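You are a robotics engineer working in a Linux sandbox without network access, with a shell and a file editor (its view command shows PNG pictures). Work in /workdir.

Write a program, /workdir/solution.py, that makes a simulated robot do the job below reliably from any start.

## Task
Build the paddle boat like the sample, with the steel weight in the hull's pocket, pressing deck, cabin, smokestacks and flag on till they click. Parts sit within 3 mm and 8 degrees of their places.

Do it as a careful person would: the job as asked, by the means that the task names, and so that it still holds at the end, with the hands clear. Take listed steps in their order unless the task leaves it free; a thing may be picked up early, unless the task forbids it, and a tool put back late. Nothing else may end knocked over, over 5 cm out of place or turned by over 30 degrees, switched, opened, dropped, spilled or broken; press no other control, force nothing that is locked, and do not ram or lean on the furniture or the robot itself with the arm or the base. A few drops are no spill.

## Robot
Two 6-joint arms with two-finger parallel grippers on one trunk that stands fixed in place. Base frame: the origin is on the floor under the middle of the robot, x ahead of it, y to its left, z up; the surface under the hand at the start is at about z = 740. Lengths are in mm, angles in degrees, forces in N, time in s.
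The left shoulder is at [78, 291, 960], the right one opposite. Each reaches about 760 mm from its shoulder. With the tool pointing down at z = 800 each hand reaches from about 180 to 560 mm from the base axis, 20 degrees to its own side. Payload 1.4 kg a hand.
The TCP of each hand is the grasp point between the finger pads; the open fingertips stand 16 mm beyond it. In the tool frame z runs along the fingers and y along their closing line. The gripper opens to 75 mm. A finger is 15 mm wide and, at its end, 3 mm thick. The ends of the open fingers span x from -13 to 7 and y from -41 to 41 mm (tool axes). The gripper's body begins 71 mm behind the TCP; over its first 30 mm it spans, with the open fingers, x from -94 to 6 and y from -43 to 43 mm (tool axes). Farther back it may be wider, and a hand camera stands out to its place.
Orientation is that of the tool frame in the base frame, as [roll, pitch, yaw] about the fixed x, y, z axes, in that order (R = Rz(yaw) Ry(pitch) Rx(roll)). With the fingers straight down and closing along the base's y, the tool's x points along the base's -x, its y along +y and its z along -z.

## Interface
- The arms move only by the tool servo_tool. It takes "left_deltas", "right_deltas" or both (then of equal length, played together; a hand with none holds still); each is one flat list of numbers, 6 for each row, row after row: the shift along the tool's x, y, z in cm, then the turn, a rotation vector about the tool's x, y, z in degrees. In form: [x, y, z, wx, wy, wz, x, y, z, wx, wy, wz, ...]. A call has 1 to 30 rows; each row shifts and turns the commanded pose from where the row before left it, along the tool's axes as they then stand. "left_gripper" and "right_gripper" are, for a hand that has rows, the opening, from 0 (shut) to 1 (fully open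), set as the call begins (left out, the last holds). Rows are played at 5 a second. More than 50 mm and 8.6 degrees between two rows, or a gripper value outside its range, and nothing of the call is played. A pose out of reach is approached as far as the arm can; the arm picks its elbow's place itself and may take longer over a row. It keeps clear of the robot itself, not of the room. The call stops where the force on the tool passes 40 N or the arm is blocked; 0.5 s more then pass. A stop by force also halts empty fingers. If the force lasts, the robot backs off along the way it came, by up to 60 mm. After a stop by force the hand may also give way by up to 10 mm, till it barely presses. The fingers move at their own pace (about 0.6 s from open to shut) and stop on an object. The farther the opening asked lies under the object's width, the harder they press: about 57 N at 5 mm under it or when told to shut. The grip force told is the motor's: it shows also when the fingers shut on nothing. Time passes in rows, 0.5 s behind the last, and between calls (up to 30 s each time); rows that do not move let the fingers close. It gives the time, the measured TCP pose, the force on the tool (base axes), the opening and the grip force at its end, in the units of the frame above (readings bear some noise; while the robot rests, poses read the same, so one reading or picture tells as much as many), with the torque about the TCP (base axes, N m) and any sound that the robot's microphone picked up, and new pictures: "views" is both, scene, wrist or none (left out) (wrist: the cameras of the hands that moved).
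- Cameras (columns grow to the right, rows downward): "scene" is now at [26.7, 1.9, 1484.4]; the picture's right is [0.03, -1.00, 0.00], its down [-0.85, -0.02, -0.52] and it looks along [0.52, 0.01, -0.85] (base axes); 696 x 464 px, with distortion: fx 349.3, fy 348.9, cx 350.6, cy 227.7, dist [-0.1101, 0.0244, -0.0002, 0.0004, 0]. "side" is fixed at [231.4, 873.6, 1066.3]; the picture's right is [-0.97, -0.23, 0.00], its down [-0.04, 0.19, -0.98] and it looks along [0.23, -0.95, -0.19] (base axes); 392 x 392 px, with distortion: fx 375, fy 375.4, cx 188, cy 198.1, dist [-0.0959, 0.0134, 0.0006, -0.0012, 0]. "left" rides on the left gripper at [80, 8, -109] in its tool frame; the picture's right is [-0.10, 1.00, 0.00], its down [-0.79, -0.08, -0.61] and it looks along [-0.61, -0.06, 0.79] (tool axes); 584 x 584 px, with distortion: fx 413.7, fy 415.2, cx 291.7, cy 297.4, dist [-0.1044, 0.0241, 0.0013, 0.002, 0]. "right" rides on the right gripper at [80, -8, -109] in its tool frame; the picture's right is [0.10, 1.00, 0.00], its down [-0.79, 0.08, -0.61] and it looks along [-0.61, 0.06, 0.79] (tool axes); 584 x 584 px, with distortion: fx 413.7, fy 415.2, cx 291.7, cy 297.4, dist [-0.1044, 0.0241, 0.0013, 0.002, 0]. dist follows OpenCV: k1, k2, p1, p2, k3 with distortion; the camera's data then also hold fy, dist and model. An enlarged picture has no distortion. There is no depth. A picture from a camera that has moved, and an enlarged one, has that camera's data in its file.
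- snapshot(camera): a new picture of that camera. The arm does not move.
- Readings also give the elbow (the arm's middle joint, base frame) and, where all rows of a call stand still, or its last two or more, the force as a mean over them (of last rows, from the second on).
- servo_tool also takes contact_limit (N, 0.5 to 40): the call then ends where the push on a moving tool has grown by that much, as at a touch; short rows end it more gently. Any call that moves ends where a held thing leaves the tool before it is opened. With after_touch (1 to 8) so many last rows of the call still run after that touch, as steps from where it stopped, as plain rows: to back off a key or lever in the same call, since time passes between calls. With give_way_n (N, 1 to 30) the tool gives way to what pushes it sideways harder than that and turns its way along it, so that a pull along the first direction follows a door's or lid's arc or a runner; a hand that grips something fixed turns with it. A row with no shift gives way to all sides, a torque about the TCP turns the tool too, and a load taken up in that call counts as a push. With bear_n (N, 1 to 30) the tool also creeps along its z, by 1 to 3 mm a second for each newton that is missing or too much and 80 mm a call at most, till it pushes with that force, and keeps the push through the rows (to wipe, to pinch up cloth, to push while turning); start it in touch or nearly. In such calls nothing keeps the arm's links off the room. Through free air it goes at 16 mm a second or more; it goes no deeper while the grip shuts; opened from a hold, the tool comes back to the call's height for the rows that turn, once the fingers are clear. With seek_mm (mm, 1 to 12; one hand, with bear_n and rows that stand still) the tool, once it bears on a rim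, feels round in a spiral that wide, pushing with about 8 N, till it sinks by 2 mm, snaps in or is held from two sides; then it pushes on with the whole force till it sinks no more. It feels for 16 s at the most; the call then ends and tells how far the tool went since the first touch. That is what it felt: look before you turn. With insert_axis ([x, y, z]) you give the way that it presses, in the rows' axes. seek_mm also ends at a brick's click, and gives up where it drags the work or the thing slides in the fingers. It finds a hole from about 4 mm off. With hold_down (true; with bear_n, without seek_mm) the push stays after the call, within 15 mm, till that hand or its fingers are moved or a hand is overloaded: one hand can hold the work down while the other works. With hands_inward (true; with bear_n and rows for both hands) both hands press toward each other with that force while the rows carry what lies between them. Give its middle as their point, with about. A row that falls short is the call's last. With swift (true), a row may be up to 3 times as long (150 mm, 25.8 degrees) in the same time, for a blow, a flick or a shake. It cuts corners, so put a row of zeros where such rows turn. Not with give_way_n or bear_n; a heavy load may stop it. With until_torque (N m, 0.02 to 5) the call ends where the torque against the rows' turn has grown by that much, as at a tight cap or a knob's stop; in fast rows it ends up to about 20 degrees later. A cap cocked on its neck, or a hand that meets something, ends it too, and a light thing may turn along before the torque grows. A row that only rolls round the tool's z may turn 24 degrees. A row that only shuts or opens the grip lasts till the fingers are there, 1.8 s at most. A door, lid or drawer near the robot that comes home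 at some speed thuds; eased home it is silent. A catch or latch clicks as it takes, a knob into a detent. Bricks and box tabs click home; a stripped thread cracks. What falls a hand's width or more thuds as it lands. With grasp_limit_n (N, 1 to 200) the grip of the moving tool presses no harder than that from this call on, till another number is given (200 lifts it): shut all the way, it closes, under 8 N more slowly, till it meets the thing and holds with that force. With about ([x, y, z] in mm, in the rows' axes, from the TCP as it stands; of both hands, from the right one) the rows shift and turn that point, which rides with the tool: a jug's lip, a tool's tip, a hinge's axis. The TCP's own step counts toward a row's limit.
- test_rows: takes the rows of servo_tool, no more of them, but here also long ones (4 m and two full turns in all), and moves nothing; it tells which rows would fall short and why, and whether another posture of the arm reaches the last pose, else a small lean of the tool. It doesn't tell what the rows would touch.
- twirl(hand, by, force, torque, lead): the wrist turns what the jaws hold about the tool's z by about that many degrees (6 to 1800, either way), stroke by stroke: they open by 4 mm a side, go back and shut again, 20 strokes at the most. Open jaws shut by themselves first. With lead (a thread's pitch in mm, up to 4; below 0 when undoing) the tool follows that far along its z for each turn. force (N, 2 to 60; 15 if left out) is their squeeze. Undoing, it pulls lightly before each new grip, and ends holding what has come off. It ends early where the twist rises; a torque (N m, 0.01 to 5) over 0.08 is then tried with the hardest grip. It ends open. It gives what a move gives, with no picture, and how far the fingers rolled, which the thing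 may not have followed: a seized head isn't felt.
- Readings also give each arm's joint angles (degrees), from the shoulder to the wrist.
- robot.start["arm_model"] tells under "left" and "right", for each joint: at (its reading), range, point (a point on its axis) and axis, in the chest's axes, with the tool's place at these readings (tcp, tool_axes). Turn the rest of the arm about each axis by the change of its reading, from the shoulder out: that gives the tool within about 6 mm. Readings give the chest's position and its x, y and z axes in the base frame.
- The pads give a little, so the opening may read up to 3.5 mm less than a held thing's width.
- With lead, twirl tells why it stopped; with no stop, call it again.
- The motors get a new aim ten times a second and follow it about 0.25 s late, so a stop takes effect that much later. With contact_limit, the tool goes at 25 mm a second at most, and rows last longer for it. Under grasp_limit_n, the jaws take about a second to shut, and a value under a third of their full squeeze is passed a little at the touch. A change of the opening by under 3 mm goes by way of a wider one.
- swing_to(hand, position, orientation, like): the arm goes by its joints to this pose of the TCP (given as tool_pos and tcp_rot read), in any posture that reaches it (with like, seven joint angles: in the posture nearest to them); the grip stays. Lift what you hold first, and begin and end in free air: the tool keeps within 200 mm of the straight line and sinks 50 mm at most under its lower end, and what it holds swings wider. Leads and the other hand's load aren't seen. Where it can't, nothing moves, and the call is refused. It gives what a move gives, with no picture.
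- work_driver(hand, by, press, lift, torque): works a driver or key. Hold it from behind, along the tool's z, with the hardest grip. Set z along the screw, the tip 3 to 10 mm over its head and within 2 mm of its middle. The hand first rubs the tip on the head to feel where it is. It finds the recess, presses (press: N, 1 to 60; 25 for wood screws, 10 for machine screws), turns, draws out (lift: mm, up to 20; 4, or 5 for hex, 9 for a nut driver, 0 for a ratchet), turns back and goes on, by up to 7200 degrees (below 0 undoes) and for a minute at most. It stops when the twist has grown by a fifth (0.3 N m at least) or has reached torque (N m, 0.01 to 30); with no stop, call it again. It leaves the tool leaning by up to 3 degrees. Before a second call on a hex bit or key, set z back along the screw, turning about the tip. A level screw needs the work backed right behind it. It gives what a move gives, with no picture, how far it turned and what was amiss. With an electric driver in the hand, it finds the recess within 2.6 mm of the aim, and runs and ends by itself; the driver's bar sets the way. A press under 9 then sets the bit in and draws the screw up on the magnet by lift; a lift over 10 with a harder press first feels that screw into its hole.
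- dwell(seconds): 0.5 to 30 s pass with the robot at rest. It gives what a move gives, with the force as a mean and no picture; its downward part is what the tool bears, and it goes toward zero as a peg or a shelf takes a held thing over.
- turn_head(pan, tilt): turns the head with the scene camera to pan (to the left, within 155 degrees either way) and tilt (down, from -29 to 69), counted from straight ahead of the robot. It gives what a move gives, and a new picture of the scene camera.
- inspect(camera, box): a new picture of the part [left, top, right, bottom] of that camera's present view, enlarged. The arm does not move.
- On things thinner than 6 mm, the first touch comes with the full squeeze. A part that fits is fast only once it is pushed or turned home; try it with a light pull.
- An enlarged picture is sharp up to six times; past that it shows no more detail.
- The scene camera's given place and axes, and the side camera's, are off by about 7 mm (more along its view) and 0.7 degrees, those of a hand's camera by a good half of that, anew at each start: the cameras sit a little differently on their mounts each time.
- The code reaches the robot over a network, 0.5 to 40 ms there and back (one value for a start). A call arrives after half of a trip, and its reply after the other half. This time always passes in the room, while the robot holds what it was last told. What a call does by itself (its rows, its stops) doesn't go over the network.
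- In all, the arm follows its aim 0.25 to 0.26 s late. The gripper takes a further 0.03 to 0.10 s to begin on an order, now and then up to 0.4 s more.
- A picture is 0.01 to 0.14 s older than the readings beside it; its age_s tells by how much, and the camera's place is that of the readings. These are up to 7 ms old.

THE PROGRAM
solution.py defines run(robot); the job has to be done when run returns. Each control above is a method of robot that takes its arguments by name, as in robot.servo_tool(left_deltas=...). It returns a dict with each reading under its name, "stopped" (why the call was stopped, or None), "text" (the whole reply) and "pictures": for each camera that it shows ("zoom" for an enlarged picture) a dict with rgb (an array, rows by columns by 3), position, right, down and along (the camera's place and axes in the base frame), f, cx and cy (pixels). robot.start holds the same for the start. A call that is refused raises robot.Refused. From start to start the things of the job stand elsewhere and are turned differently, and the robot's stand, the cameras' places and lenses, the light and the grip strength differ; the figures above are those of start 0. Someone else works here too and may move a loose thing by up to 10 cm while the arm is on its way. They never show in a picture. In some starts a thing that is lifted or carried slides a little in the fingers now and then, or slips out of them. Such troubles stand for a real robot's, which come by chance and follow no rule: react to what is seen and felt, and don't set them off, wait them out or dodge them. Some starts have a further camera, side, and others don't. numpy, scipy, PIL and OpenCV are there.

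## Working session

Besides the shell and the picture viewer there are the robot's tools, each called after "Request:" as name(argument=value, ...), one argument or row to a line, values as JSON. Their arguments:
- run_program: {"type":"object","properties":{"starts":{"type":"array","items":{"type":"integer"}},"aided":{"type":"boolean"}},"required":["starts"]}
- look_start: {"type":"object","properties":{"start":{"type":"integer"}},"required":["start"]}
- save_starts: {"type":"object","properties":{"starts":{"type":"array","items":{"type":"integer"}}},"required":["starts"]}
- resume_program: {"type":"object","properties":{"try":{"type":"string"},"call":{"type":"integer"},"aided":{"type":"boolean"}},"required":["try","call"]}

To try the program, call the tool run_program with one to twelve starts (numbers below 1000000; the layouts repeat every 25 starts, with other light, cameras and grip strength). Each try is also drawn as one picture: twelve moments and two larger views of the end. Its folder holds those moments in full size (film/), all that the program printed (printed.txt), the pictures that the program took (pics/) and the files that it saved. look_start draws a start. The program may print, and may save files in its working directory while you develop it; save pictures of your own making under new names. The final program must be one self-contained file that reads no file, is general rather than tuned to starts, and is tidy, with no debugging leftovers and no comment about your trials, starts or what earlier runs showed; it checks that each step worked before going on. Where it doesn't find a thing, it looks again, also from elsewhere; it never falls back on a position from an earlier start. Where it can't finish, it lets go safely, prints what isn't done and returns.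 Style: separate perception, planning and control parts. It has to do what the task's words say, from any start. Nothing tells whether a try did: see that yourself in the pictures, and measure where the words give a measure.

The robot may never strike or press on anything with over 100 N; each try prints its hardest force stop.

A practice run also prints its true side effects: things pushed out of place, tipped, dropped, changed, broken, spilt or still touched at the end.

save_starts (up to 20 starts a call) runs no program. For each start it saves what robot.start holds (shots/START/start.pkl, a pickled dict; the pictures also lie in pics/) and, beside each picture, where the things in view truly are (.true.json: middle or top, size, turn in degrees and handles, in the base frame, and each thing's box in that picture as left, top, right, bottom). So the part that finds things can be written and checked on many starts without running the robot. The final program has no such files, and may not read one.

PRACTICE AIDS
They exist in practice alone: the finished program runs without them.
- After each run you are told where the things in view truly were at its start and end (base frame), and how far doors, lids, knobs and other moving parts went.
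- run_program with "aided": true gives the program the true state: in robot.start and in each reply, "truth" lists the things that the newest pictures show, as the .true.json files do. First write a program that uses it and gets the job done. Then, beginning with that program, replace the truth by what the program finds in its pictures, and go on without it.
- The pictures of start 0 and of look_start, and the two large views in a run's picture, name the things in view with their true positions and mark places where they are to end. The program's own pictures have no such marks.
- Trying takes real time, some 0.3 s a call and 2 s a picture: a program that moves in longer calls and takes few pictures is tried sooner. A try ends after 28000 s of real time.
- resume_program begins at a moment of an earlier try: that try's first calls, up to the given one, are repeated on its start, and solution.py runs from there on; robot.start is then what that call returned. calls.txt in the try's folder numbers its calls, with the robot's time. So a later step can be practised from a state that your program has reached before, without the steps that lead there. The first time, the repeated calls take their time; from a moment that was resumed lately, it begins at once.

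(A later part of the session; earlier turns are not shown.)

```bash
cd /workdir && cat dev/models.py dev/kin.py
```

```text
from dataclasses import dataclass
from shapes import *

# All places are in the hull's frame: origin on the board under its middle, x to the bow, y away from the robot.
BOARD_HEIGHT = 752.0
BOARD, TABLE = (-371.0, 383.0, -135.0, 119.5), (-393.0, 490.0, -178.0, 170.0)
TABLE_TOP = -12.0
STAND = (-400.0, 157.0, -385.0, 385.0, 865.0, 915.0)    # the robot's own plate, in the base frame
SAMPLE = shift(249.0, 70.0)
HALF_OUTLINE = np.array([(-77, 21), (-69, 29), (23, 29), (51, 21), (71, 8), (77, 2)], float)
OUTLINE = np.vstack([HALF_OUTLINE * [1, -1], HALF_OUTLINE[::-1]])
AXLE_X = -19.0


def hull_shape():
    shape, inner = Shape(3.0), inset(OUTLINE, 3.0)
    foot, floor, notch, flare, top = 0.6, 3.4, 16.6, 25.0, 27.6
    shape.slab(OUTLINE, foot, floor, BLUE)
    shape.rim(OUTLINE, foot, BLUE, up=-1.0)
    shape.corners(OUTLINE, foot, top, BLUE)
    shape.rim(inner, floor, BLUE, outward=-1.0)
    for a, b, c, d in zip(OUTLINE, np.roll(OUTLINE, -1, 0), np.roll(inner, -1, 0), inner):
        normal = np.array([b[1] - a[1], a[0] - b[0], 0])
        if a[1] != b[1]:
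            shape.slab([a, b, c, d], foot, top, BLUE)
            shape.edge([*a, top], [*b, top], [0, 0, 1], normal, BLUE)
            shape.edge([*d, top], [*c, top], [0, 0, 1], -normal, BLUE)
            continue
        shape.slab(rectangle(AXLE_X - 4, AXLE_X + 4, a[1], d[1]), foot, notch, BLUE)
        for ends in ((a, d), (b, c)):
            side = np.sign(ends[0][0] - AXLE_X)
            cut = [(AXLE_X + 7.3 * side, top), (AXLE_X + 4 * side, flare), (AXLE_X + 4 * side, notch), (AXLE_X, notch)]
            shape.solid([[x, end[1], z] for end in ends
                         for x, z in cut[:2] + [(cut[1][0], foot), (end[0], foot), (end[0], top)]], BLUE)
            for end, facing in zip(ends, (normal, -normal)):
                for (x0, z0), (x1, z1) in zip([(end[0], top)] + cut, cut):
                    shape.edge([x0, end[1], z0], [x1, end[1], z1], [side * (z1 - z0), 0, side * (x0 - x1)], facing, BLUE)
    bracket = np.array([(23.4, -12.4), (23.4, 12.4), (12.3, 12.4), (12.3, 9.7), (20.7, 9.7), (20.7, -9.7),
                        (12.3, -9.7), (12.3, -12.4)])
    for side in (-1, 1):
        shape.rim(bracket * side + [AXLE_X, 0], 7.3, BLUE)
        for wall in (rectangle(20.7, 23.4, -12.4, 12.4), rectangle(12.3, 20.7, 9.7, 12.4), rectangle(12.3, 20.7, -12.4, -9.7)):
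            shape.slab(wall * side + [AXLE_X, 0], foot, 7.3, BLUE)
        shape.slab(rectangle(77.5, 84, -14, 14) * side, 0, 8, WOOD)
        for x in (-56, 14):
            shape.slab(rectangle(x - 9, x + 9, 29.5 * side, 36.5 * side), 0, 8, WOOD)
    return shape.done()


def weight_shape():
    shape = Shape()
    corners = np.array([(x, y, z) for x in (-1, 1) for y in (-1, 1) for z in (-1, 1)])
    shape.polyhedron(np.vstack([corners * ((20, 9, 5.5) - 0.6 * bevel) for bevel in 1 - np.eye(3)]), STEEL)
    return shape.done()


def axle_shape():
    shape = Shape(2.5)
    shape.lathe([(3, -32), (3, 32)], STEEL, turn(0, -90), sides=16)
    for end in (turn(0, -90), turn(0, 90)):
        shape.lathe([(18, 32), (18, 34)], RED, end, sides=32)
        shape.lathe([(18, 44), (18, 46)], RED, end, sides=32)
        shape.solid(apply(end, [[16 * np.cos(a), 16 * np.sin(a), z] for a in np.arange(8) * np.pi / 4 for z in (32, 46)]), RED)
    return shape.done()


def deck_shape():
    shape = Shape(3.0)
    shape.prism(OUTLINE, -2, 0, WHITE)
    shape.slab(inset(OUTLINE, 3.5), -6, -2, WHITE)
    shape.prism(rectangle(-28.8, 14.8, -13.9, 13.9), 0, 11.7, WHITE, rooted=True)
    shape.lathe(peg(3.9, 0, 17.7, (1.1, 1.5)), WHITE, shift(-59), rooted=True, sides=16)
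    shape.lathe(peg(3.0, 0, 8.8, (1.1, 1.5)), WHITE, shift(45), rooted=True, sides=16)
    return shape.done()


def ring_shape():
    shape = Shape()
    shape.lathe([(12, -5), (14, -3), (14, 3), (12, 5), (7.5, 5), (5.5, 3), (5.5, -3), (7.5, -5)], ORANGE, hollow=True, sides=32)
    return shape.done()


def cabin_shape():
    shape = Shape(2.5)
    shape.prism(rectangle(-25.9, 25.9, -18, 18), 0.4, 21.8, YELLOW)
    shape.prism(rectangle(-28, 28, -20, 20), 21.8, 23.7, YELLOW)
    for side in (-1, 1):
        shape.lathe(peg(3.9, 23.7, 32.2, (1.15, 2.1)), YELLOW, shift(15 * side), rooted=True, sides=12)
        for x in (-14, 0, 14):
            shape.disc(shift(x, 18.4 * side, 13.1) @ turn(0, -90 * side), 4.65, NAVY)
        for y in (-7, 7):
            shape.disc(shift(26.3 * side, y, 13.1) @ turn(1, 90 * side), 4.65, NAVY)
    return shape.done()


def stack_shape():
    shape = Shape()
    shape.lathe([(8.9, 0.1), (8.9, 21.9)], RED, sides=32)
    shape.lathe([(9.47, 21.9), (9.47, 26.7), (9.1, 27.05)], BLACK, sides=32)
    return shape.done()


def flag_shape():
    shape = Shape()
    shape.lathe([(8.05, 0.1), (8.05, 14.9)], WHITE)
    shape.lathe(peg(2.0, 14.9, 47, (0.8, 1.0)), WHITE, rooted=True, sides=16)
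    shape.polyhedron([[x, y, z] for y in (-1, 1) for x, z in ((1.5, 29.1), (1.5, 45.1), (21.3, 38.1))], GREEN)
    return shape.done()


def fittings_shape():
    """The low things that are fixed to the board, and the next kit's board."""
    shape = Shape()
    shape.slab(rectangle(TABLE[0] - 60, TABLE[0], *BOARD[2:]), TABLE_TOP, 0, WOOD)
    for x in (-296, -272):
        shape.slab(rectangle(x - 2.5, x + 2.5, -97, -3), 0, 3, WOOD)
    shape.slab(rectangle(272, 279, -63, -56), 0, 7, WOOD)
    shape.slab(rectangle(233, 305, -1, 17), 0, 0.2, WHITE)
    return shape.done()


# A finger's sections along the tool's z: z, front x, back x, and inner and outer y beyond half the opening.
FINGER = np.array([(-60, 8.3, -92.8, 2.8, 23.6), (-50, 7.9, -66.1, 2.1, 21.4), (-35, 7.5, -46.9, 1.2, 15.5),
                   (-20, 7.3, -35.2, 0.76, 9.2), (-8, 6.8, -25.4, 0.3, 5.75), (2, 6.9, -17.3, -0.1, 4.2),
                   (10, 7.0, -10.6, 0.0, 2.7), (15.8, 5.7, -5.1, 0.0, 2.5)])


def finger_shape(side):
    shape = Shape()
    rings = [np.array([[front, side * inner, z], [front, side * outer, z], [back, side * outer, z], [back, side * inner, z]])
             for z, front, back, inner, outer in FINGER]
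    for a, b in zip(rings, rings[1:]):
        shape.solid(np.vstack([a, b]), GREY)
        faces = [np.array([a[k - 1], a[k], b[k], b[k - 1]]) for k in range(4)]
        normals = [np.cross(f[2] - f[0], f[3] - f[1]) for f in faces]
        normals = [n * np.sign(n @ (f.mean(0) - np.vstack([a, b]).mean(0))) for n, f in zip(normals, faces)]
        for k in range(4):
            shape.edge(a[k], b[k], normals[k], normals[(k + 1) % 4], GREY, count=6)
            if b is rings[-1]:
                shape.edge(b[k - 1], b[k], normals[k], [0, 0, 1], GREY, count=3)
    return shape.done()


def carriage_shape():
    shape = Shape()
    shape.slab(rectangle(-95, 11, -70, 70), -105, -57, GREY)
    return shape.done()


def turns(axis, step):
    return [turn(axis, a) for a in range(0, 360, step)]


UPRIGHT = np.eye(4)


@dataclass(eq=False)
class Hold:
    """A place on a part for the two pads, described with the part turned as it lies."""
    headings: tuple     # of the closing line, from y
    width: float
    band: tuple         # the heights between which the pads touch
    tips: float         # the height that the fingertips reach down to
    at: tuple = (0, 0)
    cost: float = 0.0
    firm: bool = True   # false where the hold only serves to move the part to a better place
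    rest: np.ndarray = None


@dataclass(eq=False)
class Kind:
    """What the parts of one kind share."""
    name: str
    shape: Shape
    twins: np.ndarray               # the turns that leave it the same
    rests: tuple = (UPRIGHT,)       # the ways in which it can lie
    folds: int = 1                  # how often its outline repeats in a full turn when upright; 0 if it is round
    spot: tuple = ()                # the colour that it is found by, and the middle of that colour
    areas: tuple = ()               # the least and the most of that colour that shows, in square millimetres
    faces: tuple = ()               # for pale parts: rest, outline and middle of the face that is then on top
    tries: int = 3                  # how many guesses at a sighting are worth refining
    blur: float = 0.4               # how wide its edges look
    holds: tuple = ()
    skews: tuple = (0,)             # how far it may be left to the shutting pads to turn it
    lean_limit: float = 0.0         # how far it may lean when let go, and still fall into its rest
    lead: float = 0.0               # the depth of its fit
    play: float = 0.8               # how far off it may come to its fit
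    clicks: bool = False
    axis: int = None                # the axis that it is round about, if any

    def headings(self, rest):
        folds = self.folds if rest is UPRIGHT else 1
        return range(0, 360 // folds, 15) if folds else [0]

    def lean(self, M):
        """The angle between a pose and the nearest way to lie flat."""
        ups = np.array([rest[2, :3] for rest in self.rests]) @ self.twins[:, :3, :3]
        return np.degrees(np.arccos(min(1.0, (ups @ M[2, :3]).max())))


def both(first, second):
    return np.array([a @ b for a in first for b in second])


ALL_ROUND = tuple(range(0, 360, 15))
HULL, FITTINGS, CARRIAGE = hull_shape(), fittings_shape(), carriage_shape()
FINGERS = {side: finger_shape(side) for side in (-1, 1)}
ON_EDGE, ON_END, LYING_DOWN = turn(0, 90), turn(1, 85), turn(1, 88.7)
FALLEN_FLAG = tuple(turn(1, 90) @ turn(2, a) for a in (-70, 70, 180))
WEIGHT = Kind("steel weight", weight_shape(), both(turns(2, 180), turns(0, 180)), (UPRIGHT, ON_EDGE), 2, tries=4, blur=1.2,
              faces=((UPRIGHT, rectangle(-20, 20, -9, 9), (0, 0, 5.5)), (ON_EDGE, rectangle(-20, 20, -5.5, 5.5), (0, 9, 0))),
              holds=(Hold((0,), 18, (-5.5, 5.5), -2.5),
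                     Hold((90,), 40, (-5.5, 5.5), 0.7, cost=0.5),
                     Hold((90,), 40, (-5.5, 5.5), -3.0, cost=0.3),
                     Hold((90,), 40, (-9, 9), 0.0, cost=0.5, firm=False, rest=ON_EDGE),
                     Hold((0,), 11, (-9, 9), 0.0, cost=0.5, firm=False, rest=ON_EDGE)),
              skews=(0, -15, 15, -30, 30), lean_limit=40.0, lead=4.0, play=0.5)
AXLE = Kind("paddle wheel axle", axle_shape(), both(turns(2, 180), turns(1, 10)), spot=(RED, (0, 39, 0)), areas=(250, 1500),
            tries=2, holds=(Hold((90,), 6, (-1, 1), -3.8),), lead=25.6, play=1.6, axis=1)
DECK = Kind("deck", deck_shape(), UPRIGHT[None], faces=((UPRIGHT, OUTLINE, (0, 0, 0)),),
            holds=(Hold((0, 180), 28, (0, 11), 2.6, (-7, 0)),
                   Hold((90, 270), 44, (0, 11), 2.6, (-7, 0)),
                   Hold(ALL_ROUND, 8, (0, 16), 3.0, (-59, 0), 2.5, False),
                   Hold(ALL_ROUND, 6, (0, 7), 1.8, (45, 0), 3.5, False)),
            lean_limit=30.0, lead=4.0, clicks=True)
RING = Kind("life ring", ring_shape(), both(turns(0, 180), turns(2, 15)), folds=0, spot=(ORANGE, (0, 0, 0)), areas=(150, 1100),
            holds=(Hold((0,), 28, (-3, 3), -2.4), Hold((0,), 28, (-3, 3), -0.5, cost=0.8)),
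            lean_limit=30.0, lead=18.0, play=1.4, axis=2)
CABIN = Kind("cabin", cabin_shape(), np.array(turns(2, 180)), (UPRIGHT, turn(0, 85), ON_END), 2,
             spot=(YELLOW, (0, 0, 14)), areas=(500, 4000),
             holds=(Hold((0,), 40, (21, 24), 11.0),
                    Hold((90,), 56, (21, 24), 13.0, cost=0.3),
                    Hold(ALL_ROUND, 8, (24, 30), 26.0, (15, 0), 2.5, False),
                    Hold((90, 270), 56, (-18, 18), 0.0, (0, -20), 1.0, False, turn(0, 85)),
                    Hold((0, 180), 40, (-26, 26), 8.0, (20, 0), 1.0, False, ON_END)),
             lean_limit=25.0, lead=12.0, clicks=True)
STACK = Kind("smokestack", stack_shape(), np.array(turns(2, 15)), (UPRIGHT, LYING_DOWN), 0, spot=(RED, (0, 0, 10)), areas=(25, 600),
             holds=(Hold((0,), 19, (0, 27), 9.0),
                    Hold((0,), 19, (0, 27), 16.0, cost=0.4),
                    Hold((0, 180), 19, (-2, 2), -4.5, (20, 0), 1.0, False, LYING_DOWN),
                    Hold((90, 270), 27, (-8, 8), 0.0, (13.5, 0), 1.5, False, LYING_DOWN)),
             lean_limit=15.0, lead=8.5, clicks=True, axis=2)
FLAG = Kind("flag", flag_shape(), UPRIGHT[None], (UPRIGHT,) + FALLEN_FLAG, spot=(GREEN, (8, 0, 37.5)), areas=(8, 260), tries=8,
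            holds=(Hold(ALL_ROUND, 16, (0, 15), 3.0),
                   Hold(ALL_ROUND, 16, (0, 15), 7.5, cost=0.8),
                   *(Hold((0, 180), 16, (-2, 2), -4.0, (x, 0), 1.0, False, rest) for rest in FALLEN_FLAG for x in (9, 13))),
            lean_limit=15.0, lead=9.0, clicks=True)
DECK_TOP, ROOF_TOP = 30.0, 54.0
BUILD_ORDER = [(WEIGHT, shift(AXLE_X, 0, 8.5)), (AXLE, shift(AXLE_X, 0, 20)), (DECK, shift(z=DECK_TOP)),
               (RING, shift(-59, 0, DECK_TOP + 5)), (CABIN, shift(-7, 0, DECK_TOP)), (STACK, shift(-22, 0, ROOF_TOP)),
               (STACK, shift(8, 0, ROOF_TOP)), (FLAG, shift(45, 0, DECK_TOP))]
SAMPLE_BOAT = merged([(HULL, SAMPLE)] + [(kind.shape, SAMPLE @ seat) for kind, seat in BUILD_ORDER[1:]])
EMPTY_HULL = Kind("hull", HULL, UPRIGHT[None], spot=(BLUE, (-5, 0, 14)), areas=(3000, 13000))
import numpy as np
from geom import *

HANDS = ("left", "right")
SIDE = {"left": -1.0, "right": 1.0}
JOINT_LOW = np.array([-148.0, -88.0, 24.0, -88.0, 2.0, -118.0])
JOINT_HIGH = np.array([173.0, 118.0, 175.0, 88.0, 178.0, 118.0])
UPPER_ARM, FOREARM, FOREARM_BEND = 264.0, np.hypot(245.0, 60.0), np.degrees(np.arctan2(60.0, 245.0))
WRIST_LINK, TOOL_LENGTH, TOOL_CRANK = 74.0, 166.3, 44.0
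TOOL_DOWN = np.diag([-1.0, 1.0, -1.0, 1.0])


def arm_root(hand):
    return np.array([60.0, -300.0 * SIDE[hand], 960.0])


def arm_links(hand, q):
    """Frames behind each of the six joints, then the tool's frame."""
    s = SIDE[hand]
    steps = (frame(None, arm_root(hand)) @ turn(2, s * q[0]),
             shift(20.0) @ turn(1, q[1]),
             shift(z=UPPER_ARM) @ turn(1, q[2] - 90),
             shift(245.0, 0, 60.0) @ turn(1, q[3] - 90),
             shift(z=-WRIST_LINK) @ turn(0, -s * (q[4] - 90)),
             turn(2, -s * q[5]),
             shift(-TOOL_CRANK, 0, -TOOL_LENGTH) @ TOOL_DOWN)
    links, M = [], np.eye(4)
    for step in steps:
        M = M @ step
        links.append(M)
    return links


def forward(hand, q):
    return arm_links(hand, q)[-1]


def solve_arm(hand, tools):
    """Joint angles for one tool frame or a stack of them; NaN where the arm is too short."""
    tools = np.asarray(tools)
    s = SIDE[hand]
    x, z, p = tools[..., :3, 0], tools[..., :3, 2], tools[..., :3, 3]
    w = p - TOOL_CRANK * x - TOOL_LENGTH * z - arm_root(hand)
    azimuth = np.arctan2(w[..., 1], w[..., 0])
    out = np.stack([np.cos(azimuth), np.sin(azimuth), 0 * azimuth], -1)
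    across = np.stack([-np.sin(azimuth), np.cos(azimuth), 0 * azimuth], -1)
    lean = np.arctan2((z * out).sum(-1), -z[..., 2])
    swing = np.arcsin(np.clip((z * across).sum(-1), -1, 1))
    ahead = out * np.cos(lean)[..., None] + np.sin(lean)[..., None] * np.array([0, 0, 1.0])
    roll = np.arctan2((x * np.cross(z, ahead)).sum(-1), -(x * ahead).sum(-1))
    r = np.hypot(w[..., 0], w[..., 1]) - 20.0 - WRIST_LINK * np.sin(lean)
    h = w[..., 2] + WRIST_LINK * np.cos(lean)
    with np.errstate(invalid="ignore"):
        bend = np.arccos((r * r + h * h - UPPER_ARM ** 2 - FOREARM ** 2) / (2 * UPPER_ARM * FOREARM))
    shoulder = np.degrees(np.arctan2(r, h) - np.arctan2(FOREARM * np.sin(bend), UPPER_ARM + FOREARM * np.cos(bend)))
    elbow = np.degrees(bend) + FOREARM_BEND
    return np.stack([s * np.degrees(azimuth), shoulder, elbow, 180 - np.degrees(lean) - shoulder - elbow,
                     90 - s * np.degrees(swing), -s * np.degrees(roll)], -1)


def joint_margin(q):
    """Degrees left to the nearest joint limit; very negative out of reach."""
    return np.nan_to_num(np.minimum(q - JOINT_LOW, JOINT_HIGH - q), nan=-999.0).min(-1)


def joint_axes(hand, links):
    s = SIDE[hand]
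    axes = [s * links[0][:3, 2], links[1][:3, 1], links[2][:3, 1], links[3][:3, 1], -s * links[4][:3, 0], -s * links[5][:3, 2]]
    return np.array(axes), np.array([link[:3, 3] for link in links[:6]])


def jacobian(hand, q, point):
    """Shift (mm) of a point in the tool's frame, and turn (degrees), for a degree at each joint; in the base's axes."""
    links = arm_links(hand, q)
    axes, origins = joint_axes(hand, links)
    return np.vstack([np.radians(np.cross(axes, apply(links[-1], point) - origins)).T, axes.T])


STIFFNESS = np.radians([80.0, 80.0, 80.0, 10.0, 10.0, 10.0])    # N m for each degree between command and joint
DEAD_BAND = np.array([0.25, 0.8, 0.65, 0.48, 0.42, 0.43])       # degrees of command that friction swallows
BACKLASH = np.array([0.155, 0.04, 0.015, 0.03, 0.07, 0.07])
FLEX = np.array([0.0, 0.045, 0.03, 0.25, 0.7, 0.0])             # degrees of unread sag for each N m
MASSES = ((1, 1.3, (0, 0, 132)), (2, 1.0, (125, 0, 45)), (3, 0.45, (30, 0, -55)), (4, 0.4, (0, 0, 0)), (5, 0.7, (0, 0, -70)))
# Balls that cover the arm down to the gripper's body: link, middle, radius.
ARM_BALLS = ([(1, (0, 0, z), 55) for z in (0, 70, 140, 200, 264)]
             + [(2, (x, 0, 60 * x / 245), 48) for x in (60, 120, 185, 245)]
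             + [(3, (20, 0, -74), 42), (3, (95, 0, -74), 34), (5, (0, 0, -45), 42)])


def sag(hand, q):
    links = arm_links(hand, q)
    axes, origins = joint_axes(hand, links)
    load = np.zeros(6)
    for link, mass, middle in MASSES:
        lever = apply(links[link], middle) - origins[:link + 1]
        load[:link + 1] += 9.81e-3 * mass * (lever[:, 0] * axes[:link + 1, 1] - lever[:, 1] * axes[:link + 1, 0])
    return FLEX * load


def push_offset(hand, q, point, force):
    """How far the joints' commands must lie beyond the joints for a point of the tool to push with a force."""
    return np.degrees(jacobian(hand, q, point)[:3].T @ force) / 1000.0 / STIFFNESS


def arm_balls(hand, q):
    links = arm_links(hand, q)
    return np.array([apply(links[link], middle) for link, middle, _ in ARM_BALLS]), np.array([b[2] for b in ARM_BALLS], float)


class ArmModel:
    """Where the hand and its camera truly are for given readings, learnt from the camera's sightings of the boats.

    The unknowns are the joints' offsets, the error in the shoulder's place and that in the camera's mount."""

    def __init__(self, hand, base, mount):
        self.hand, self.base, self.rated_mount = hand, base, mount
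        self.errors = np.r_[np.zeros(10), -1.0, np.zeros(7)]
        self.covariance = np.diag(np.r_[0.4, 0.4, 0.4, 3, 3, 3, 12, 12, 10, 0.5, 0.5, 0.8, 0.6, 0.6, 0.8, 0.15, 0.15, 0.15] ** 2)

    def footing(self, errors=None):
        errors = self.errors if errors is None else errors
        root = shift(*arm_root(self.hand))
        return self.base @ root @ twist(errors[6:12]) @ inverse(root)

    @property
    def mount(self):
        return self.rated_mount @ twist(self.errors[12:])

    def tool(self, q):
        return self.footing() @ forward(self.hand, q + self.errors[:6] + sag(self.hand, q))

    def rough_joints(self, tools):
        return solve_arm(self.hand, inverse(self.footing()) @ tools) - self.errors[:6]

    def joints(self, tool):
        q = self.rough_joints(tool)
        return q - sag(self.hand, q)

    def expect(self, q):
        """The camera's pose, its covariance, and how it changes with each unknown."""
        bent = q + sag(self.hand, q)

        def camera(errors):
            return self.footing(errors) @ forward(self.hand, bent + errors[:6]) @ self.rated_mount @ twist(errors[12:])

        M = camera(self.errors)
        J = np.array([untwist(inverse(M) @ camera(self.errors + step)) for step in 0.01 * np.eye(18)]).T / 0.01
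        return M, J @ self.covariance @ J.T + np.diag([0.6, 0.6, 0.6, 0.15, 0.15, 0.15]) ** 2, J

    def learn(self, q, seen, covariance):
        """Takes in a camera pose that was fitted with the expected one as its prior."""
        M, expected, J = self.expect(q)
        gain = self.covariance @ J.T @ np.linalg.inv(expected)
        self.errors = self.errors + gain @ untwist(inverse(M) @ seen)
        self.covariance = self.covariance - gain @ (expected - covariance) @ gain.T
        self.covariance += np.diag(np.r_[[0.02] * 6, [0.15] * 3, [0.02] * 3, [0.0] * 6] ** 2)
```

```bash
cd /workdir && cat dev/see.py dev/fit.py
```

```text
from scene import *


def whiteness(rgb):
    """The colour cast of a picture, from its pale pixels."""
    pixels = rgb[::4, ::4].reshape(-1, 3).astype(float)
    top, low = pixels.max(1), pixels.min(1)
    saturation = (top - low) / (top + low + 1)
    lit = (low > 70) & (top < 250)
    if lit.sum() < 50:
        return np.ones(3)
    pale = pixels[lit & (saturation <= max(0.14, np.percentile(saturation[lit], 15)))]
    return np.median(pale / pale.mean(1, keepdims=True), axis=0)


def mosaic(tiles):
    """Joins enlarged pictures from one viewpoint into one picture's data."""
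    pictures = [Picture(tile) for tile in tiles]
    along = unit(sum(p.reported[:3, 2] for p in pictures))
    right = unit(np.cross(pictures[0].reported[:3, 1], along))
    axes = np.array([right, np.cross(along, right), along]).T
    f = float(np.median([p.f for p in pictures]))
    warps = [np.diag([f, f, 1.0]) @ axes.T @ p.reported[:3, :3]
             @ np.linalg.inv([[p.f, 0, p.centre[0]], [0, p.f, p.centre[1]], [0, 0, 1]]) for p in pictures]
    corners = np.vstack([cv2.perspectiveTransform(rectangle(0, p.size[0], 0, p.size[1])[None], warp)[0]
                         for p, warp in zip(pictures, warps)])
    low = corners.min(0)
    size = tuple(int(n) for n in corners.max(0) - low)
    total = np.zeros((size[1], size[0], 4), np.float32)
    for p, warp in zip(pictures, warps):
        fade = np.outer(*[np.clip(np.minimum(np.arange(n), np.arange(n)[::-1]) / 25.0, 0.001, 1) for n in p.size[::-1]])
        layer = np.dstack([p.rgb * fade[..., None], fade]).astype(np.float32)
        total += cv2.warpPerspective(layer, np.array([[1, 0, -low[0]], [0, 1, -low[1]], [0, 0, 1]]) @ warp, size)
    return dict(rgb=(total[..., :3] / np.maximum(total[..., 3:], 1e-6)).astype(np.uint8), f=f,
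                cx=PIXEL_ORIGIN - low[0], cy=PIXEL_ORIGIN - low[1], position=tiles[0]["position"],
                right=axes[:, 0], down=axes[:, 1], along=along)


def outlines(picture, bodies, grow=0):
    """The pixels that the bodies cover."""
    mask = np.zeros(picture.size[::-1], np.uint8)
    for body in bodies:
        M = inverse(picture.camera) @ body.place
        for solid in body.shape.solids:
            local = apply(M, solid[1])
            if local[:, 2].min() > 10:
                cv2.fillConvexPoly(mask, cv2.convexHull(picture.pixels(local).round().astype(np.int32)), 1)
    return cv2.dilate(mask, np.ones((2 * grow + 1,) * 2, np.uint8)) > 0


def on_level(picture, pixels, height):
    """Where the rays of these pixels meet a level plane."""
    camera = picture.camera
    rays = picture.rays(pixels) @ camera[:3, :3].T
    return camera[:3, 3] + rays * ((height - camera[2, 3]) / np.minimum(rays[..., 2:], -1e-3))


def scale_at(picture, point):
    """Pixels per millimetre at a point."""
    return picture.f / np.linalg.norm(point - picture.camera[:3, 3])


class Finder:
    """Finds parts in one picture whose camera is placed. With a level given, they lie on that plane."""

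    def __init__(self, picture, known, level=None):
        self.picture, self.known, self.level = picture, list(known), level
        self.masks, self.matches = {}, []

    def mask(self, colour):
        if colour not in self.masks:
            self.masks[colour] = likeness(self.picture.image, colour) > 0.5
        return self.masks[colour]

    def overlap(self, kind, poses, centre=None):
        """For each pose, how well the part's colour in the picture fills the place where it would show.

        With a blob's centre given, each pose in the list is first slid onto it."""
        picture, colour = self.picture, kind.spot[0]
        corners = picture.project(np.vstack([apply(M, kind.shape.vertices) for M in poses]))
        low, high = corners.min(0), corners.max(0)
        low, high = np.maximum(low - 0.12 * (high - low), 0), np.minimum(high + 0.12 * (high - low), picture.size - 1)
        if (high - low).min() < 3:
            return np.zeros(len(poses))
        stride = max(1, int(np.sqrt((high - low).prod() / 2500)))
        pixels = np.stack(np.meshgrid(*[np.arange(int(a), int(b), stride) for a, b in zip(low, high)]), -1).reshape(-1, 2)
        behind, other, _ = cast(picture, self.known, pixels)
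        seen = self.mask(colour)[pixels[:, 1], pixels[:, 0]]
        shares = []

        def shown(M):
            depth, met, _ = cast(picture, [Body(kind.shape, [M])], pixels)
            return (met == colour) & (depth < behind)

        for k, M in enumerate(poses):
            due = shown(M)
            if centre is not None and kind.shape.radius < 40 and due.any():
                height = apply(M, kind.spot[1])[2]
                poses[k] = shift(*(on_level(picture, centre, height) - on_level(picture, pixels[due].mean(0), height))) @ M
                due = shown(poses[k])
            counted = (other != colour) | due
            shares.append((due & seen).sum() / (((due | seen) & counted).sum() + 1.0))
        return np.array(shares)

    def placed(self, kind, turned, point, pixel):
        """The resting poses of a turned part that put one of its points behind a pixel."""
        height = apply(turned, point)[2] - apply(turned, kind.shape.vertices)[:, 2].min()

        def behind_pixel(M, z):
            return shift(*(on_level(self.picture, pixel, z) - apply(M, point))) @ M

        start = behind_pixel(turned, height + (self.level or 0.0) - 3.0 * (self.level is None))
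        return [behind_pixel(M, apply(M, point)[2]) for M in resting(kind.shape, start, self.level)]

    def colour_guesses(self, kind):
        colour, point = kind.spot
        picture = self.picture
        free = self.mask(colour) & ~outlines(picture, [b for b in self.known if any(s[2] == colour for s in b.shape.solids)], 3)
        free = cv2.morphologyEx(free.astype(np.uint8), cv2.MORPH_CLOSE, np.ones((5, 5), np.uint8))
        _, _, stats, centres = cv2.connectedComponentsWithStats(free)
        guesses = []
        for area, centre in sorted(zip(stats[1:, 4], centres[1:]), key=lambda blob: -blob[0])[:10]:
            where = on_level(picture, centre, point[2] + (self.level or 0.0))
            size = area / scale_at(picture, where) ** 2
            if not kind.areas[0] < size < kind.areas[1] or (self.level is None and not within(TABLE, where, 10.0)):
                continue
            poses, odds = [], []
            for rest in kind.rests:
                for yaw in kind.headings(rest):
                    found = self.placed(kind, turn(2, yaw) @ rest, point, centre)
                    poses, odds = poses + found, odds + [0.05 * (rest is UPRIGHT)] * len(found)
            rating = self.overlap(kind, poses, centre)
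            guesses += [poses[k] for k in np.argsort(-rating - odds)[:kind.tries] if rating[k] > 0.2]
        return guesses

    def edge_guesses(self, kind, cell=1.25):
        """Slides the outline of the part's top face over the edges in a view from straight above."""
        picture = self.picture
        area = on_level(picture, rectangle(0, picture.size[0], 0, picture.size[1]), 0.0)[:, :2]
        low = np.maximum(area.min(0), [TABLE[0], TABLE[2]]) - 15
        high = np.minimum(area.max(0), [TABLE[1], TABLE[3]]) + 15
        if (high - low).min() < 30:
            return []
        x, y = np.meshgrid(*[np.arange(a, b, cell) for a, b in zip(low, high)])
        points = np.stack([x, y, np.full_like(x, 6.0)], -1)
        pixels = picture.project(points)
        blur = max(0.3, 0.4 * cell * scale_at(picture, points.mean((0, 1))))
        maps = pixels.astype(np.float32)
        top = cv2.remap(cv2.GaussianBlur(picture.image, (0, 0), blur), maps[..., 0], maps[..., 1], cv2.INTER_LINEAR)
        free = cv2.remap((~outlines(picture, self.known, 2)).astype(np.float32), maps[..., 0], maps[..., 1], cv2.INTER_NEAREST)
        free *= picture.inside(pixels, 4) * (top.max(2) > 25)
        shades = np.log(top + 20)
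        shades = np.dstack([shades.mean(2), shades[..., 0] - shades[..., 2]])
        gx, gy = (cv2.Sobel(shades, cv2.CV_32F, *order) / 8 for order in ((1, 0), (0, 1)))
        gx, gy = (np.take_along_axis(g, np.hypot(gx, gy).argmax(2)[..., None], 2)[..., 0] for g in (gx, gy))
        steep = np.hypot(gx, gy)
        strength, facing = free * steep ** 2 / (steep ** 2 + 0.025 ** 2), np.arctan2(gy, gx)
        fields = [cv2.GaussianBlur(cv2.dilate(strength * np.cos(facing - k * np.pi / 12) ** 8, np.ones((2, 2), np.uint8)),
                                   (0, 0), 0.8) for k in range(12)]
        pale = likeness(top, kind.shape.solids[0][2]) * free
        pad = int(kind.shape.radius / cell) + 2
        fields, pale = [np.pad(f, pad) for f in fields], np.pad(pale, pad)

        def mean_at(layers, offsets):
            steps = np.round(offsets / cell).astype(int) + pad
            return sum(f[j:j + x.shape[0], i:i + x.shape[1]] for f, (i, j) in zip(layers, steps)) / len(steps)

        guesses = []
        for rest, face, point in kind.faces:
            rim = Shape(np.ptp(face[:, 0]) / 12)
            rim.rim(face, 0, WHITE)
            rim.slab(face, 0, 1, WHITE)
            rim.done()
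            best, best_yaw = np.zeros_like(x), np.zeros_like(x)
            for yaw in range(0, 360 // kind.folds, 2 + 2 * kind.folds):
                R = turn(2, yaw)[:2, :2]
                normals = rim.normal_b[:, :2] @ R.T
                bins = np.round(np.arctan2(normals[:, 1], normals[:, 0]) * 12 / np.pi).astype(int) % 12
                offsets = rim.points[:, :2] @ R.T
                rating = mean_at([fields[k] for k in bins], offsets) * mean_at([pale] * 8, 0.6 * offsets[::len(offsets) // 8][:8]) ** 2
                best_yaw[rating > best] = yaw
                best = np.maximum(best, rating)
            peaks = np.argwhere((best == cv2.dilate(best, np.ones((5, 5), np.uint8))) & (best > max(0.2, 0.5 * best.max())))
            for j, i in sorted(peaks, key=lambda peak: -best[tuple(peak)])[:kind.tries]:
                for flip in range(0, 360, 180 * kind.folds):
                    guesses += self.placed(kind, turn(2, best_yaw[j, i] + flip) @ rest, point, pixels[j, i])
        return guesses

    def fit(self, kind, guess, spread=None, carrier=(), aside=(0, 0, 0)):
        """Refines a guess on the picture's edges and rates it from 0 to 1.

        Without a spread the part is taken to be at rest. A carried part's pose and spread are in its carrier's frame."""
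        middle = apply(guess, kind.shape.centre)
        leaning = spread is None and kind.lean(guess) > 2.5
        spread = np.array(spread or (LEANING if leaning else LYING))
        pose = Pose(shift(*middle), spread)
        pose.M = shift(*(middle + aside))
        body = Body(kind.shape, [*carrier, pose, shift(*-middle) @ guess])
        where = apply(body.place, kind.shape.centre)
        scale = scale_at(self.picture, where)
        reaches = np.geomspace(max(4.0, 1.5 * max(spread[0], 1.0) * scale), max(3.0, 0.8 * scale), 3)
        near = [b for b in self.known
                if b.matched or b.shape.radius + 150 > np.linalg.norm(apply(b.place, b.shape.centre) - where)]
        self.matches = align([self.picture], [body] + near, reaches, limit=250)
        if not self.matches or self.matches[0].body is not body:
            return Part(kind, guess, 0.0)
        score = self.matches[0].support(max(1.5, kind.blur * scale)) * min(1.0, 2.5 * self.matches[0].exposed)
        if kind.spot:
            score = max(0.5 * (score + self.overlap(kind, [body.place])[0]), score * ramp(scale, 1.5, 2.5))
        strain = untwist(inverse(pose.prior) @ pose.M)[2:5] / spread[2:5]
        return Part(kind, compose(body.chain[-2:]), score - 0.004 * max(0.0, strain @ strain - 4.0) - 0.02 * leaning)

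    def find(self, kind, count=1):
        """The best sightings of a kind, apart from each other."""
        guesses = [] if count < 1 else self.colour_guesses(kind) if kind.spot else self.edge_guesses(kind)
        found = []
        for part in sorted((self.fit(kind, guess) for guess in guesses), key=lambda part: -part.score):
            if part.score > SURE and len(found) < count and all(np.linalg.norm(part.middle - p.middle) > 17 for p in found):
                found.append(part)
        self.known += [part.body() for part in found]
        return found


SURE = 0.55
LYING, LEANING = (4.0, 4.0, 0.8, 1.0, 1.0, 10.0), (4.0, 4.0, 3.0, 7.0, 7.0, 10.0)


def place_head(data, base, boat):
    """Fits the head camera to the two boats. Returns its picture, the robot's base in the hull's frame and the fit's worth."""
    picture = Picture(data, white=whiteness(data["rgb"]))
    hull = Pose(np.eye(4), [20.0, 20.0, 2.0, 0.2, 0.2, 5.0])
    picture.chain = [hull, base, Pose(picture.reported, [7.0, 7.0, 10.0, 0.7, 0.7, 0.7])]
    bodies = [Body(shape, [UPRIGHT]) for shape in (boat, SAMPLE_BOAT)]
    scale = scale_at(picture, np.zeros(3))
    align([picture], bodies[:1], [12 * scale, 5 * scale, 2 * scale])
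    matches = align([picture], bodies, [8 * scale, 4 * scale, 2 * scale])
    base, picture.chain = compose(picture.chain[:2]), [picture.camera]
    return picture, base, matches[0].support(2.0) if matches else 0.0


def recentre(picture, camera, landmarks, hand, stride=4, reach=28):
    """Turns a badly placed camera till the landmarks' colours fall on those in its picture."""
    pixels = np.stack(np.meshgrid(*[np.arange(0, n, stride) for n in picture.size]), -1)
    due = cast(picture, landmarks, pixels.reshape(-1, 2))[1].reshape(pixels.shape[:2])
    in_view = ~outlines(picture, hand)[::stride, ::stride]
    agreement = sum(cv2.matchTemplate(np.pad((likeness(picture.image[::stride, ::stride], colour) - 0.3) * in_view, reach)
                                      .astype(np.float32), (due == colour).astype(np.float32), cv2.TM_CCORR)
                    for colour in (BLUE, RED, YELLOW))
    if (due == BLUE).any():
        middle = pixels[due == BLUE].mean(0)
        slide = (np.array(cv2.minMaxLoc(agreement)[3]) - reach) * stride
        axis = np.cross(picture.rays(middle + slide), picture.rays(middle))
        camera.M = camera.M @ frame(rotvec(axis))


def lens_pixels(lens, local):
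    """Where points in a camera's frame fall in its plain, distorted picture."""
    flat = local[:, :2] / np.maximum(local[:, 2:], 1.0)
    square = np.minimum((flat ** 2).sum(1, keepdims=True), 2.0)
    return flat * (1 + lens["dist"][0] * square + lens["dist"][1] * square ** 2) * lens["f"] + [lens["cx"], lens["cy"]]
import numpy as np
import cv2
from geom import *
from shapes import *


class Pose:
    """A frame to be estimated, with its prior: a standard deviation for each of its own six axes, or a covariance."""

    def __init__(self, M, spread=None):
        self.M, self.prior = M.copy(), M.copy()
        spread = np.asarray(spread, float) if spread is not None else None
        self.information = None if spread is None else np.diag(spread ** -2.0) if spread.ndim == 1 else np.linalg.inv(spread)
        self.covariance = None


def compose(chain):
    M = np.eye(4)
    for link in chain:
        M = M @ (link.M if isinstance(link, Pose) else link)
    return M


def reported_pose(data):
    u, _, vt = np.linalg.svd(np.array([data["right"], data["down"], data["along"]]).T)
    return frame(u @ vt, data["position"])


class Picture:
    """An image with its pinhole model and the chain of frames that places its camera."""

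    def __init__(self, data, chain=None, white=(1.0, 1.0, 1.0)):
        self.f, self.centre = float(data["f"]), np.array([data["cx"], data["cy"]], float) - PIXEL_ORIGIN
        rgb = np.ascontiguousarray(data["rgb"])
        if "dist" in data:
            seen = np.array([[self.f, 0, self.centre[0]], [0, data["fy"], self.centre[1]], [0, 0, 1]])
            ideal = np.array([[self.f, 0, self.centre[0]], [0, self.f, self.centre[1]], [0, 0, 1]])
            rgb = cv2.undistort(rgb, seen, np.asarray(data["dist"], float), None, ideal)
        self.rgb = rgb
        self.size = np.array(rgb.shape[1::-1])
        self.image = cv2.GaussianBlur(rgb.astype(np.float32) / np.float32(white), (0, 0), 0.7)
        self.reported = reported_pose(data)
        self.chain = chain if chain is not None else [self.reported]

    @property
    def camera(self):
        return compose(self.chain)

    def pixels(self, local):
        return local[..., :2] / np.maximum(local[..., 2:], 1.0) * self.f + self.centre

    def project(self, points):
        return self.pixels(apply(inverse(self.camera), points))

    def rays(self, pixels):
        flat = (np.asarray(pixels, float) - self.centre) / self.f
        return unit(np.concatenate([flat, np.ones_like(flat[..., :1])], -1))

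    def inside(self, pixels, margin=0.0):
        return ((pixels >= margin) & (pixels <= self.size - 1 - margin)).all(-1)

    def sample(self, pixels):
        pixels = pixels.astype(np.float32)
        return cv2.remap(self.image, pixels[..., 0], pixels[..., 1], cv2.INTER_LINEAR, borderMode=cv2.BORDER_REPLICATE)


PIXEL_ORIGIN = 0.5


def ramp(x, low, high):
    return np.clip((x - low) / (high - low), 0.0, 1.0)


def likeness(rgb, colour):
    """How well white-balanced pixels match a colour, from 0 to 1."""
    r, g, b = rgb[..., 0] + 4, rgb[..., 1] + 4, rgb[..., 2] + 4
    if colour in (BLUE, NAVY):
        return ramp((b - r) / (b + r), 0.08, 0.22)
    if colour == YELLOW:
        return ramp((g - b) / (g + b), 0.12, 0.3) * ramp(g / r, 0.68, 0.76) * ramp(r / g, 0.85, 0.95)
    if colour == RED:
        return ramp((r - g) / (r + g), 0.2, 0.36) * ramp((g - b) / (r - b + 1e-3), 0.3, 0.2)
    if colour == ORANGE:
        return ramp((r - b) / (r + b), 0.38, 0.52) * ramp((g - b) / (r - b + 1e-3), 0.15, 0.25) * ramp(g / r, 0.8, 0.72)
    if colour == GREEN:
        return ramp((g - r) / (g + r), 0.07, 0.2) * ramp(g / b, 1.0, 1.15)
    top, low = np.maximum(np.maximum(r, g), b), np.minimum(np.minimum(r, g), b)
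    if colour in (BLACK, GREY):
        return ramp(top, 135.0, 85.0) * ramp(top - low, 45.0, 25.0)
    return ramp((top - low) / (top + low), 0.3 if colour == STEEL else 0.24, 0.14)


class Body:
    """A shape at the end of a chain of frames. One that is not matched only hides others."""

    def __init__(self, shape, chain, matched=True):
        self.shape, self.chain, self.matched = shape, chain, matched

    @property
    def place(self):
        return compose(self.chain)


def cast(picture, bodies, pixels):
    """Depth, colour and index of the nearest body behind each pixel."""
    rays, camera = picture.rays(pixels), picture.camera
    depth, colour, owner = np.full(len(rays), np.inf), np.full(len(rays), -1), np.full(len(rays), -1)
    for k, body in enumerate(bodies):
        M = inverse(body.place) @ camera
        d, c = body.shape.cast(M[:3, 3], rays @ M[:3, :3].T)
        nearer = d < depth
        depth[nearer], colour[nearer], owner[nearer] = d[nearer], c[nearer], k
    return depth, colour, owner


class Edges:
    """The edge points of a body that a picture should show, and the steps of colour found across them."""

    def __init__(self, picture, body, bodies, limit=400):
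        self.picture, self.body = picture, body
        shape, M = body.shape, inverse(picture.camera) @ body.place
        eye = inverse(M)[:3, 3]
        view = unit(eye - shape.points)
        facing_a, facing_b = (shape.normal_a * view).sum(1), (shape.normal_b * view).sum(1)
        outline = facing_a * facing_b < 0
        local = apply(M, shape.points)
        pixels = picture.pixels(local)
        along = picture.pixels(local + 0.5 * shape.tangents @ M[:3, :3].T) - pixels
        span = 2 * np.linalg.norm(along, axis=1)
        keep = outline | (shape.sharp & (np.minimum(facing_a, facing_b) > 0.08))
        keep &= (local[:, 2] > 10) & (span * local[:, 2] / picture.f > 0.25)
        wanted = keep.sum()
        keep &= picture.inside(pixels, 4)
        index = np.flatnonzero(keep)
        thinning = max(1.0, len(index) / (1.6 * limit))
        index = index[(np.arange(int(len(index) / thinning)) * thinning).astype(int)]
        normals = unit(np.c_[along[index, 1], -along[index, 0]])
        sides = np.concatenate([pixels[index] + k * 1.5 * normals for k in (-1, 1)])
        depth, colour, owner = (a.reshape(2, -1) for a in cast(picture, bodies, sides))
        distance = np.linalg.norm(local[index], axis=1)
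        slack = 1.0 + 4.0 * distance / picture.f
        own = owner == bodies.index(body)
        covered = ((depth < distance - slack) & ~own).any(0)
        self.exposed = (1.0 - covered.mean()) * keep.sum() / max(wanted, 1) if len(index) else 0.0
        hidden = (depth < distance - slack).all(0) | covered | ~own.any(0)
        lifted = shape.points[index] + 0.4 * unit(shape.normal_a[index] + shape.normal_b[index])
        hidden |= shape.cast(eye, unit(lifted - eye))[0] < np.linalg.norm(lifted - eye, axis=1) - 0.3
        shown = ~hidden
        self.index, self.normals, self.sides = index[shown], normals[shown], colour[:, shown]
        self.outline = outline[self.index] | (self.sides[0] != self.sides[1])
        up = np.maximum(shape.normal_a[self.index] @ body.place[2, :3], shape.normal_b[self.index] @ body.place[2, :3])
        mirror = shape.colours[self.index] == STEEL
        self.outline[mirror] = up[mirror] > 0.7
        self.trust = np.where(self.outline, 1.0, np.where(mirror, 0.25, 0.5))
        self.points, self.origins = shape.points[self.index], pixels[self.index]
        self.lengths = (span * shape.lengths)[self.index] * thinning

    def search(self, reach):
        """Rates every pixel within reach across each edge point as the place of that edge."""
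        stride = max(1.0, reach / 14.0)
        half = int(np.ceil(reach / stride)) + 3
        steps = np.arange(-half, half + 1) * stride
        line = self.origins[:, None] + steps[None, :, None] * self.normals[:, None]
        aside = np.clip(self.lengths / 3, 1.0, 3.0)[:, None, None] * (self.normals[:, ::-1] * [1, -1])[:, None]
        rgb = sum(self.picture.sample(line + k * aside) for k in (-1, 0, 1)) / 3
        change = rgb[:, 2:] - rgb[:, :-2]
        bright = change.mean(2)
        step = np.sqrt(bright ** 2 + 0.5 * ((change - bright[..., None]) ** 2).mean(2))
        belief = np.ones_like(step)
        for side, sign in ((0, 1.0), (1, -1.0)):
            differs = self.sides[side] != self.sides[1 - side]
            for colour in np.unique(self.sides[side]):
                rows = self.sides[side] == colour
                if colour in (-1, WOOD):
                    continue
                like = np.pad(likeness(rgb[rows], colour), ((0, 0), (2, 2)), mode="edge")
                near, far = (like[:, :-6], like[:, 6:]) if side == 0 else (like[:, 6:], like[:, :-6])
                fits = 0.5 + 0.5 * near if colour == STEEL else 0.1 + 0.9 * near
                if colour < WHITE or colour == GREY:
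                    fits = fits * np.where(differs[rows, None], 1.0 - 0.85 * far, 1.0)
                elif colour == WHITE:
                    fits = fits * np.where((self.sides[1 - side][rows, None] < 0) & (sign * bright[rows] > 0), 0.5, 1.0)
                belief[rows] *= fits
        left, middle, right = step[:, :-2], step[:, 1:-1], step[:, 2:]
        peak = (middle >= left) & (middle > right) & self.picture.inside(line[:, 2:-2], 1)
        fine = np.clip(0.5 * (left - right) / np.minimum(left - 2 * middle + right, -1e-6), -0.5, 0.5)
        self.offsets = steps[2:-2] + fine * stride
        strength = middle ** 2 / (middle ** 2 + 8.0 ** 2) * (0.4 + 0.6 * middle / (step.max(1, keepdims=True) + 1e-6))
        self.ratings = np.where(peak, strength * belief[:, 1:-1], 0.0)

    def residuals(self, sigma):
        """For each point: how far the best step lies across it, and its weight."""
        now = self.picture.project(apply(self.body.place, self.points))
        miss = self.offsets - ((now - self.origins) * self.normals).sum(1)[:, None]
        weight = self.ratings / (1 + (miss / sigma) ** 2) ** 2
        best = np.arange(len(miss)), weight.argmax(1)
        return miss[best], weight[best] * self.trust

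    def jacobians(self):
        """How each point moves across its edge with each free frame of the two chains."""
        camera = self.picture.camera
        world = apply(self.body.place, self.points)
        local = apply(inverse(camera), world)
        pull = np.c_[self.normals, -(self.normals * local[:, :2]).sum(1) / local[:, 2]] * (self.picture.f / local[:, 2:])
        pull = pull @ camera[:3, :3].T
        for chain, sign in ((self.body.chain, 1.0), (self.picture.chain, -1.0)):
            for k, link in enumerate(chain):
                if isinstance(link, Pose) and link.information is not None:
                    M = compose(chain[:k + 1])
                    yield link, sign * np.c_[pull @ M[:3, :3], np.radians(np.cross(world - M[:3, 3], pull)) @ M[:3, :3]]

    def support(self, sigma=1.5):
        """The share of the outline, by length, that the picture bears out."""
        if not self.outline.any():
            return 0.0
        return float(np.average(ramp(self.residuals(sigma)[1], 0.05, 0.4)[self.outline], weights=self.lengths[self.outline]))


EDGE_NOISE = 1.5


def align(pictures, bodies, reaches=(12.0, 4.0), limit=400):
    """Moves the free frames till the bodies' edges lie on those in the pictures; returns the matches."""
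    free = []
    for chain in [p.chain for p in pictures] + [b.chain for b in bodies]:
        free += [link for link in chain if isinstance(link, Pose) and link.information is not None and link not in free]
    matches, normal = [], None
    for reach in reaches:
        matches = [Edges(picture, body, bodies, limit) for picture in pictures for body in bodies if body.matched]
        matches = [m for m in matches if len(m.index) > 3]
        for match in matches:
            match.search(reach)
        for sigma in np.geomspace(reach * 0.8, max(1.0, reach * 0.2), 7):
            normal, pull = np.zeros((6 * len(free),) * 2), np.zeros(6 * len(free))
            for k, link in enumerate(free):
                own = slice(6 * k, 6 * k + 6)
                normal[own, own] = link.information
                pull[own] = link.information @ untwist(inverse(link.M) @ link.prior)
            for match in matches:
                miss, weight = match.residuals(sigma)
                weight = weight * np.minimum(match.lengths / 6.0, 1.0) / max(EDGE_NOISE, 0.6 * sigma) ** 2
                J = np.zeros((len(miss), len(pull)))
                for link, block in match.jacobians():
                    J[:, 6 * free.index(link):6 * free.index(link) + 6] += block
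                normal += J.T @ (J * weight[:, None])
                pull += J.T @ (weight * miss)
            for link, step in zip(free, np.linalg.solve(normal, pull).reshape(-1, 6)):
                link.M = link.M @ twist(step)
    covariance = np.linalg.inv(normal)
    for k, link in enumerate(free):
        link.covariance = covariance[6 * k:6 * k + 6, 6 * k:6 * k + 6]
    return matches
```

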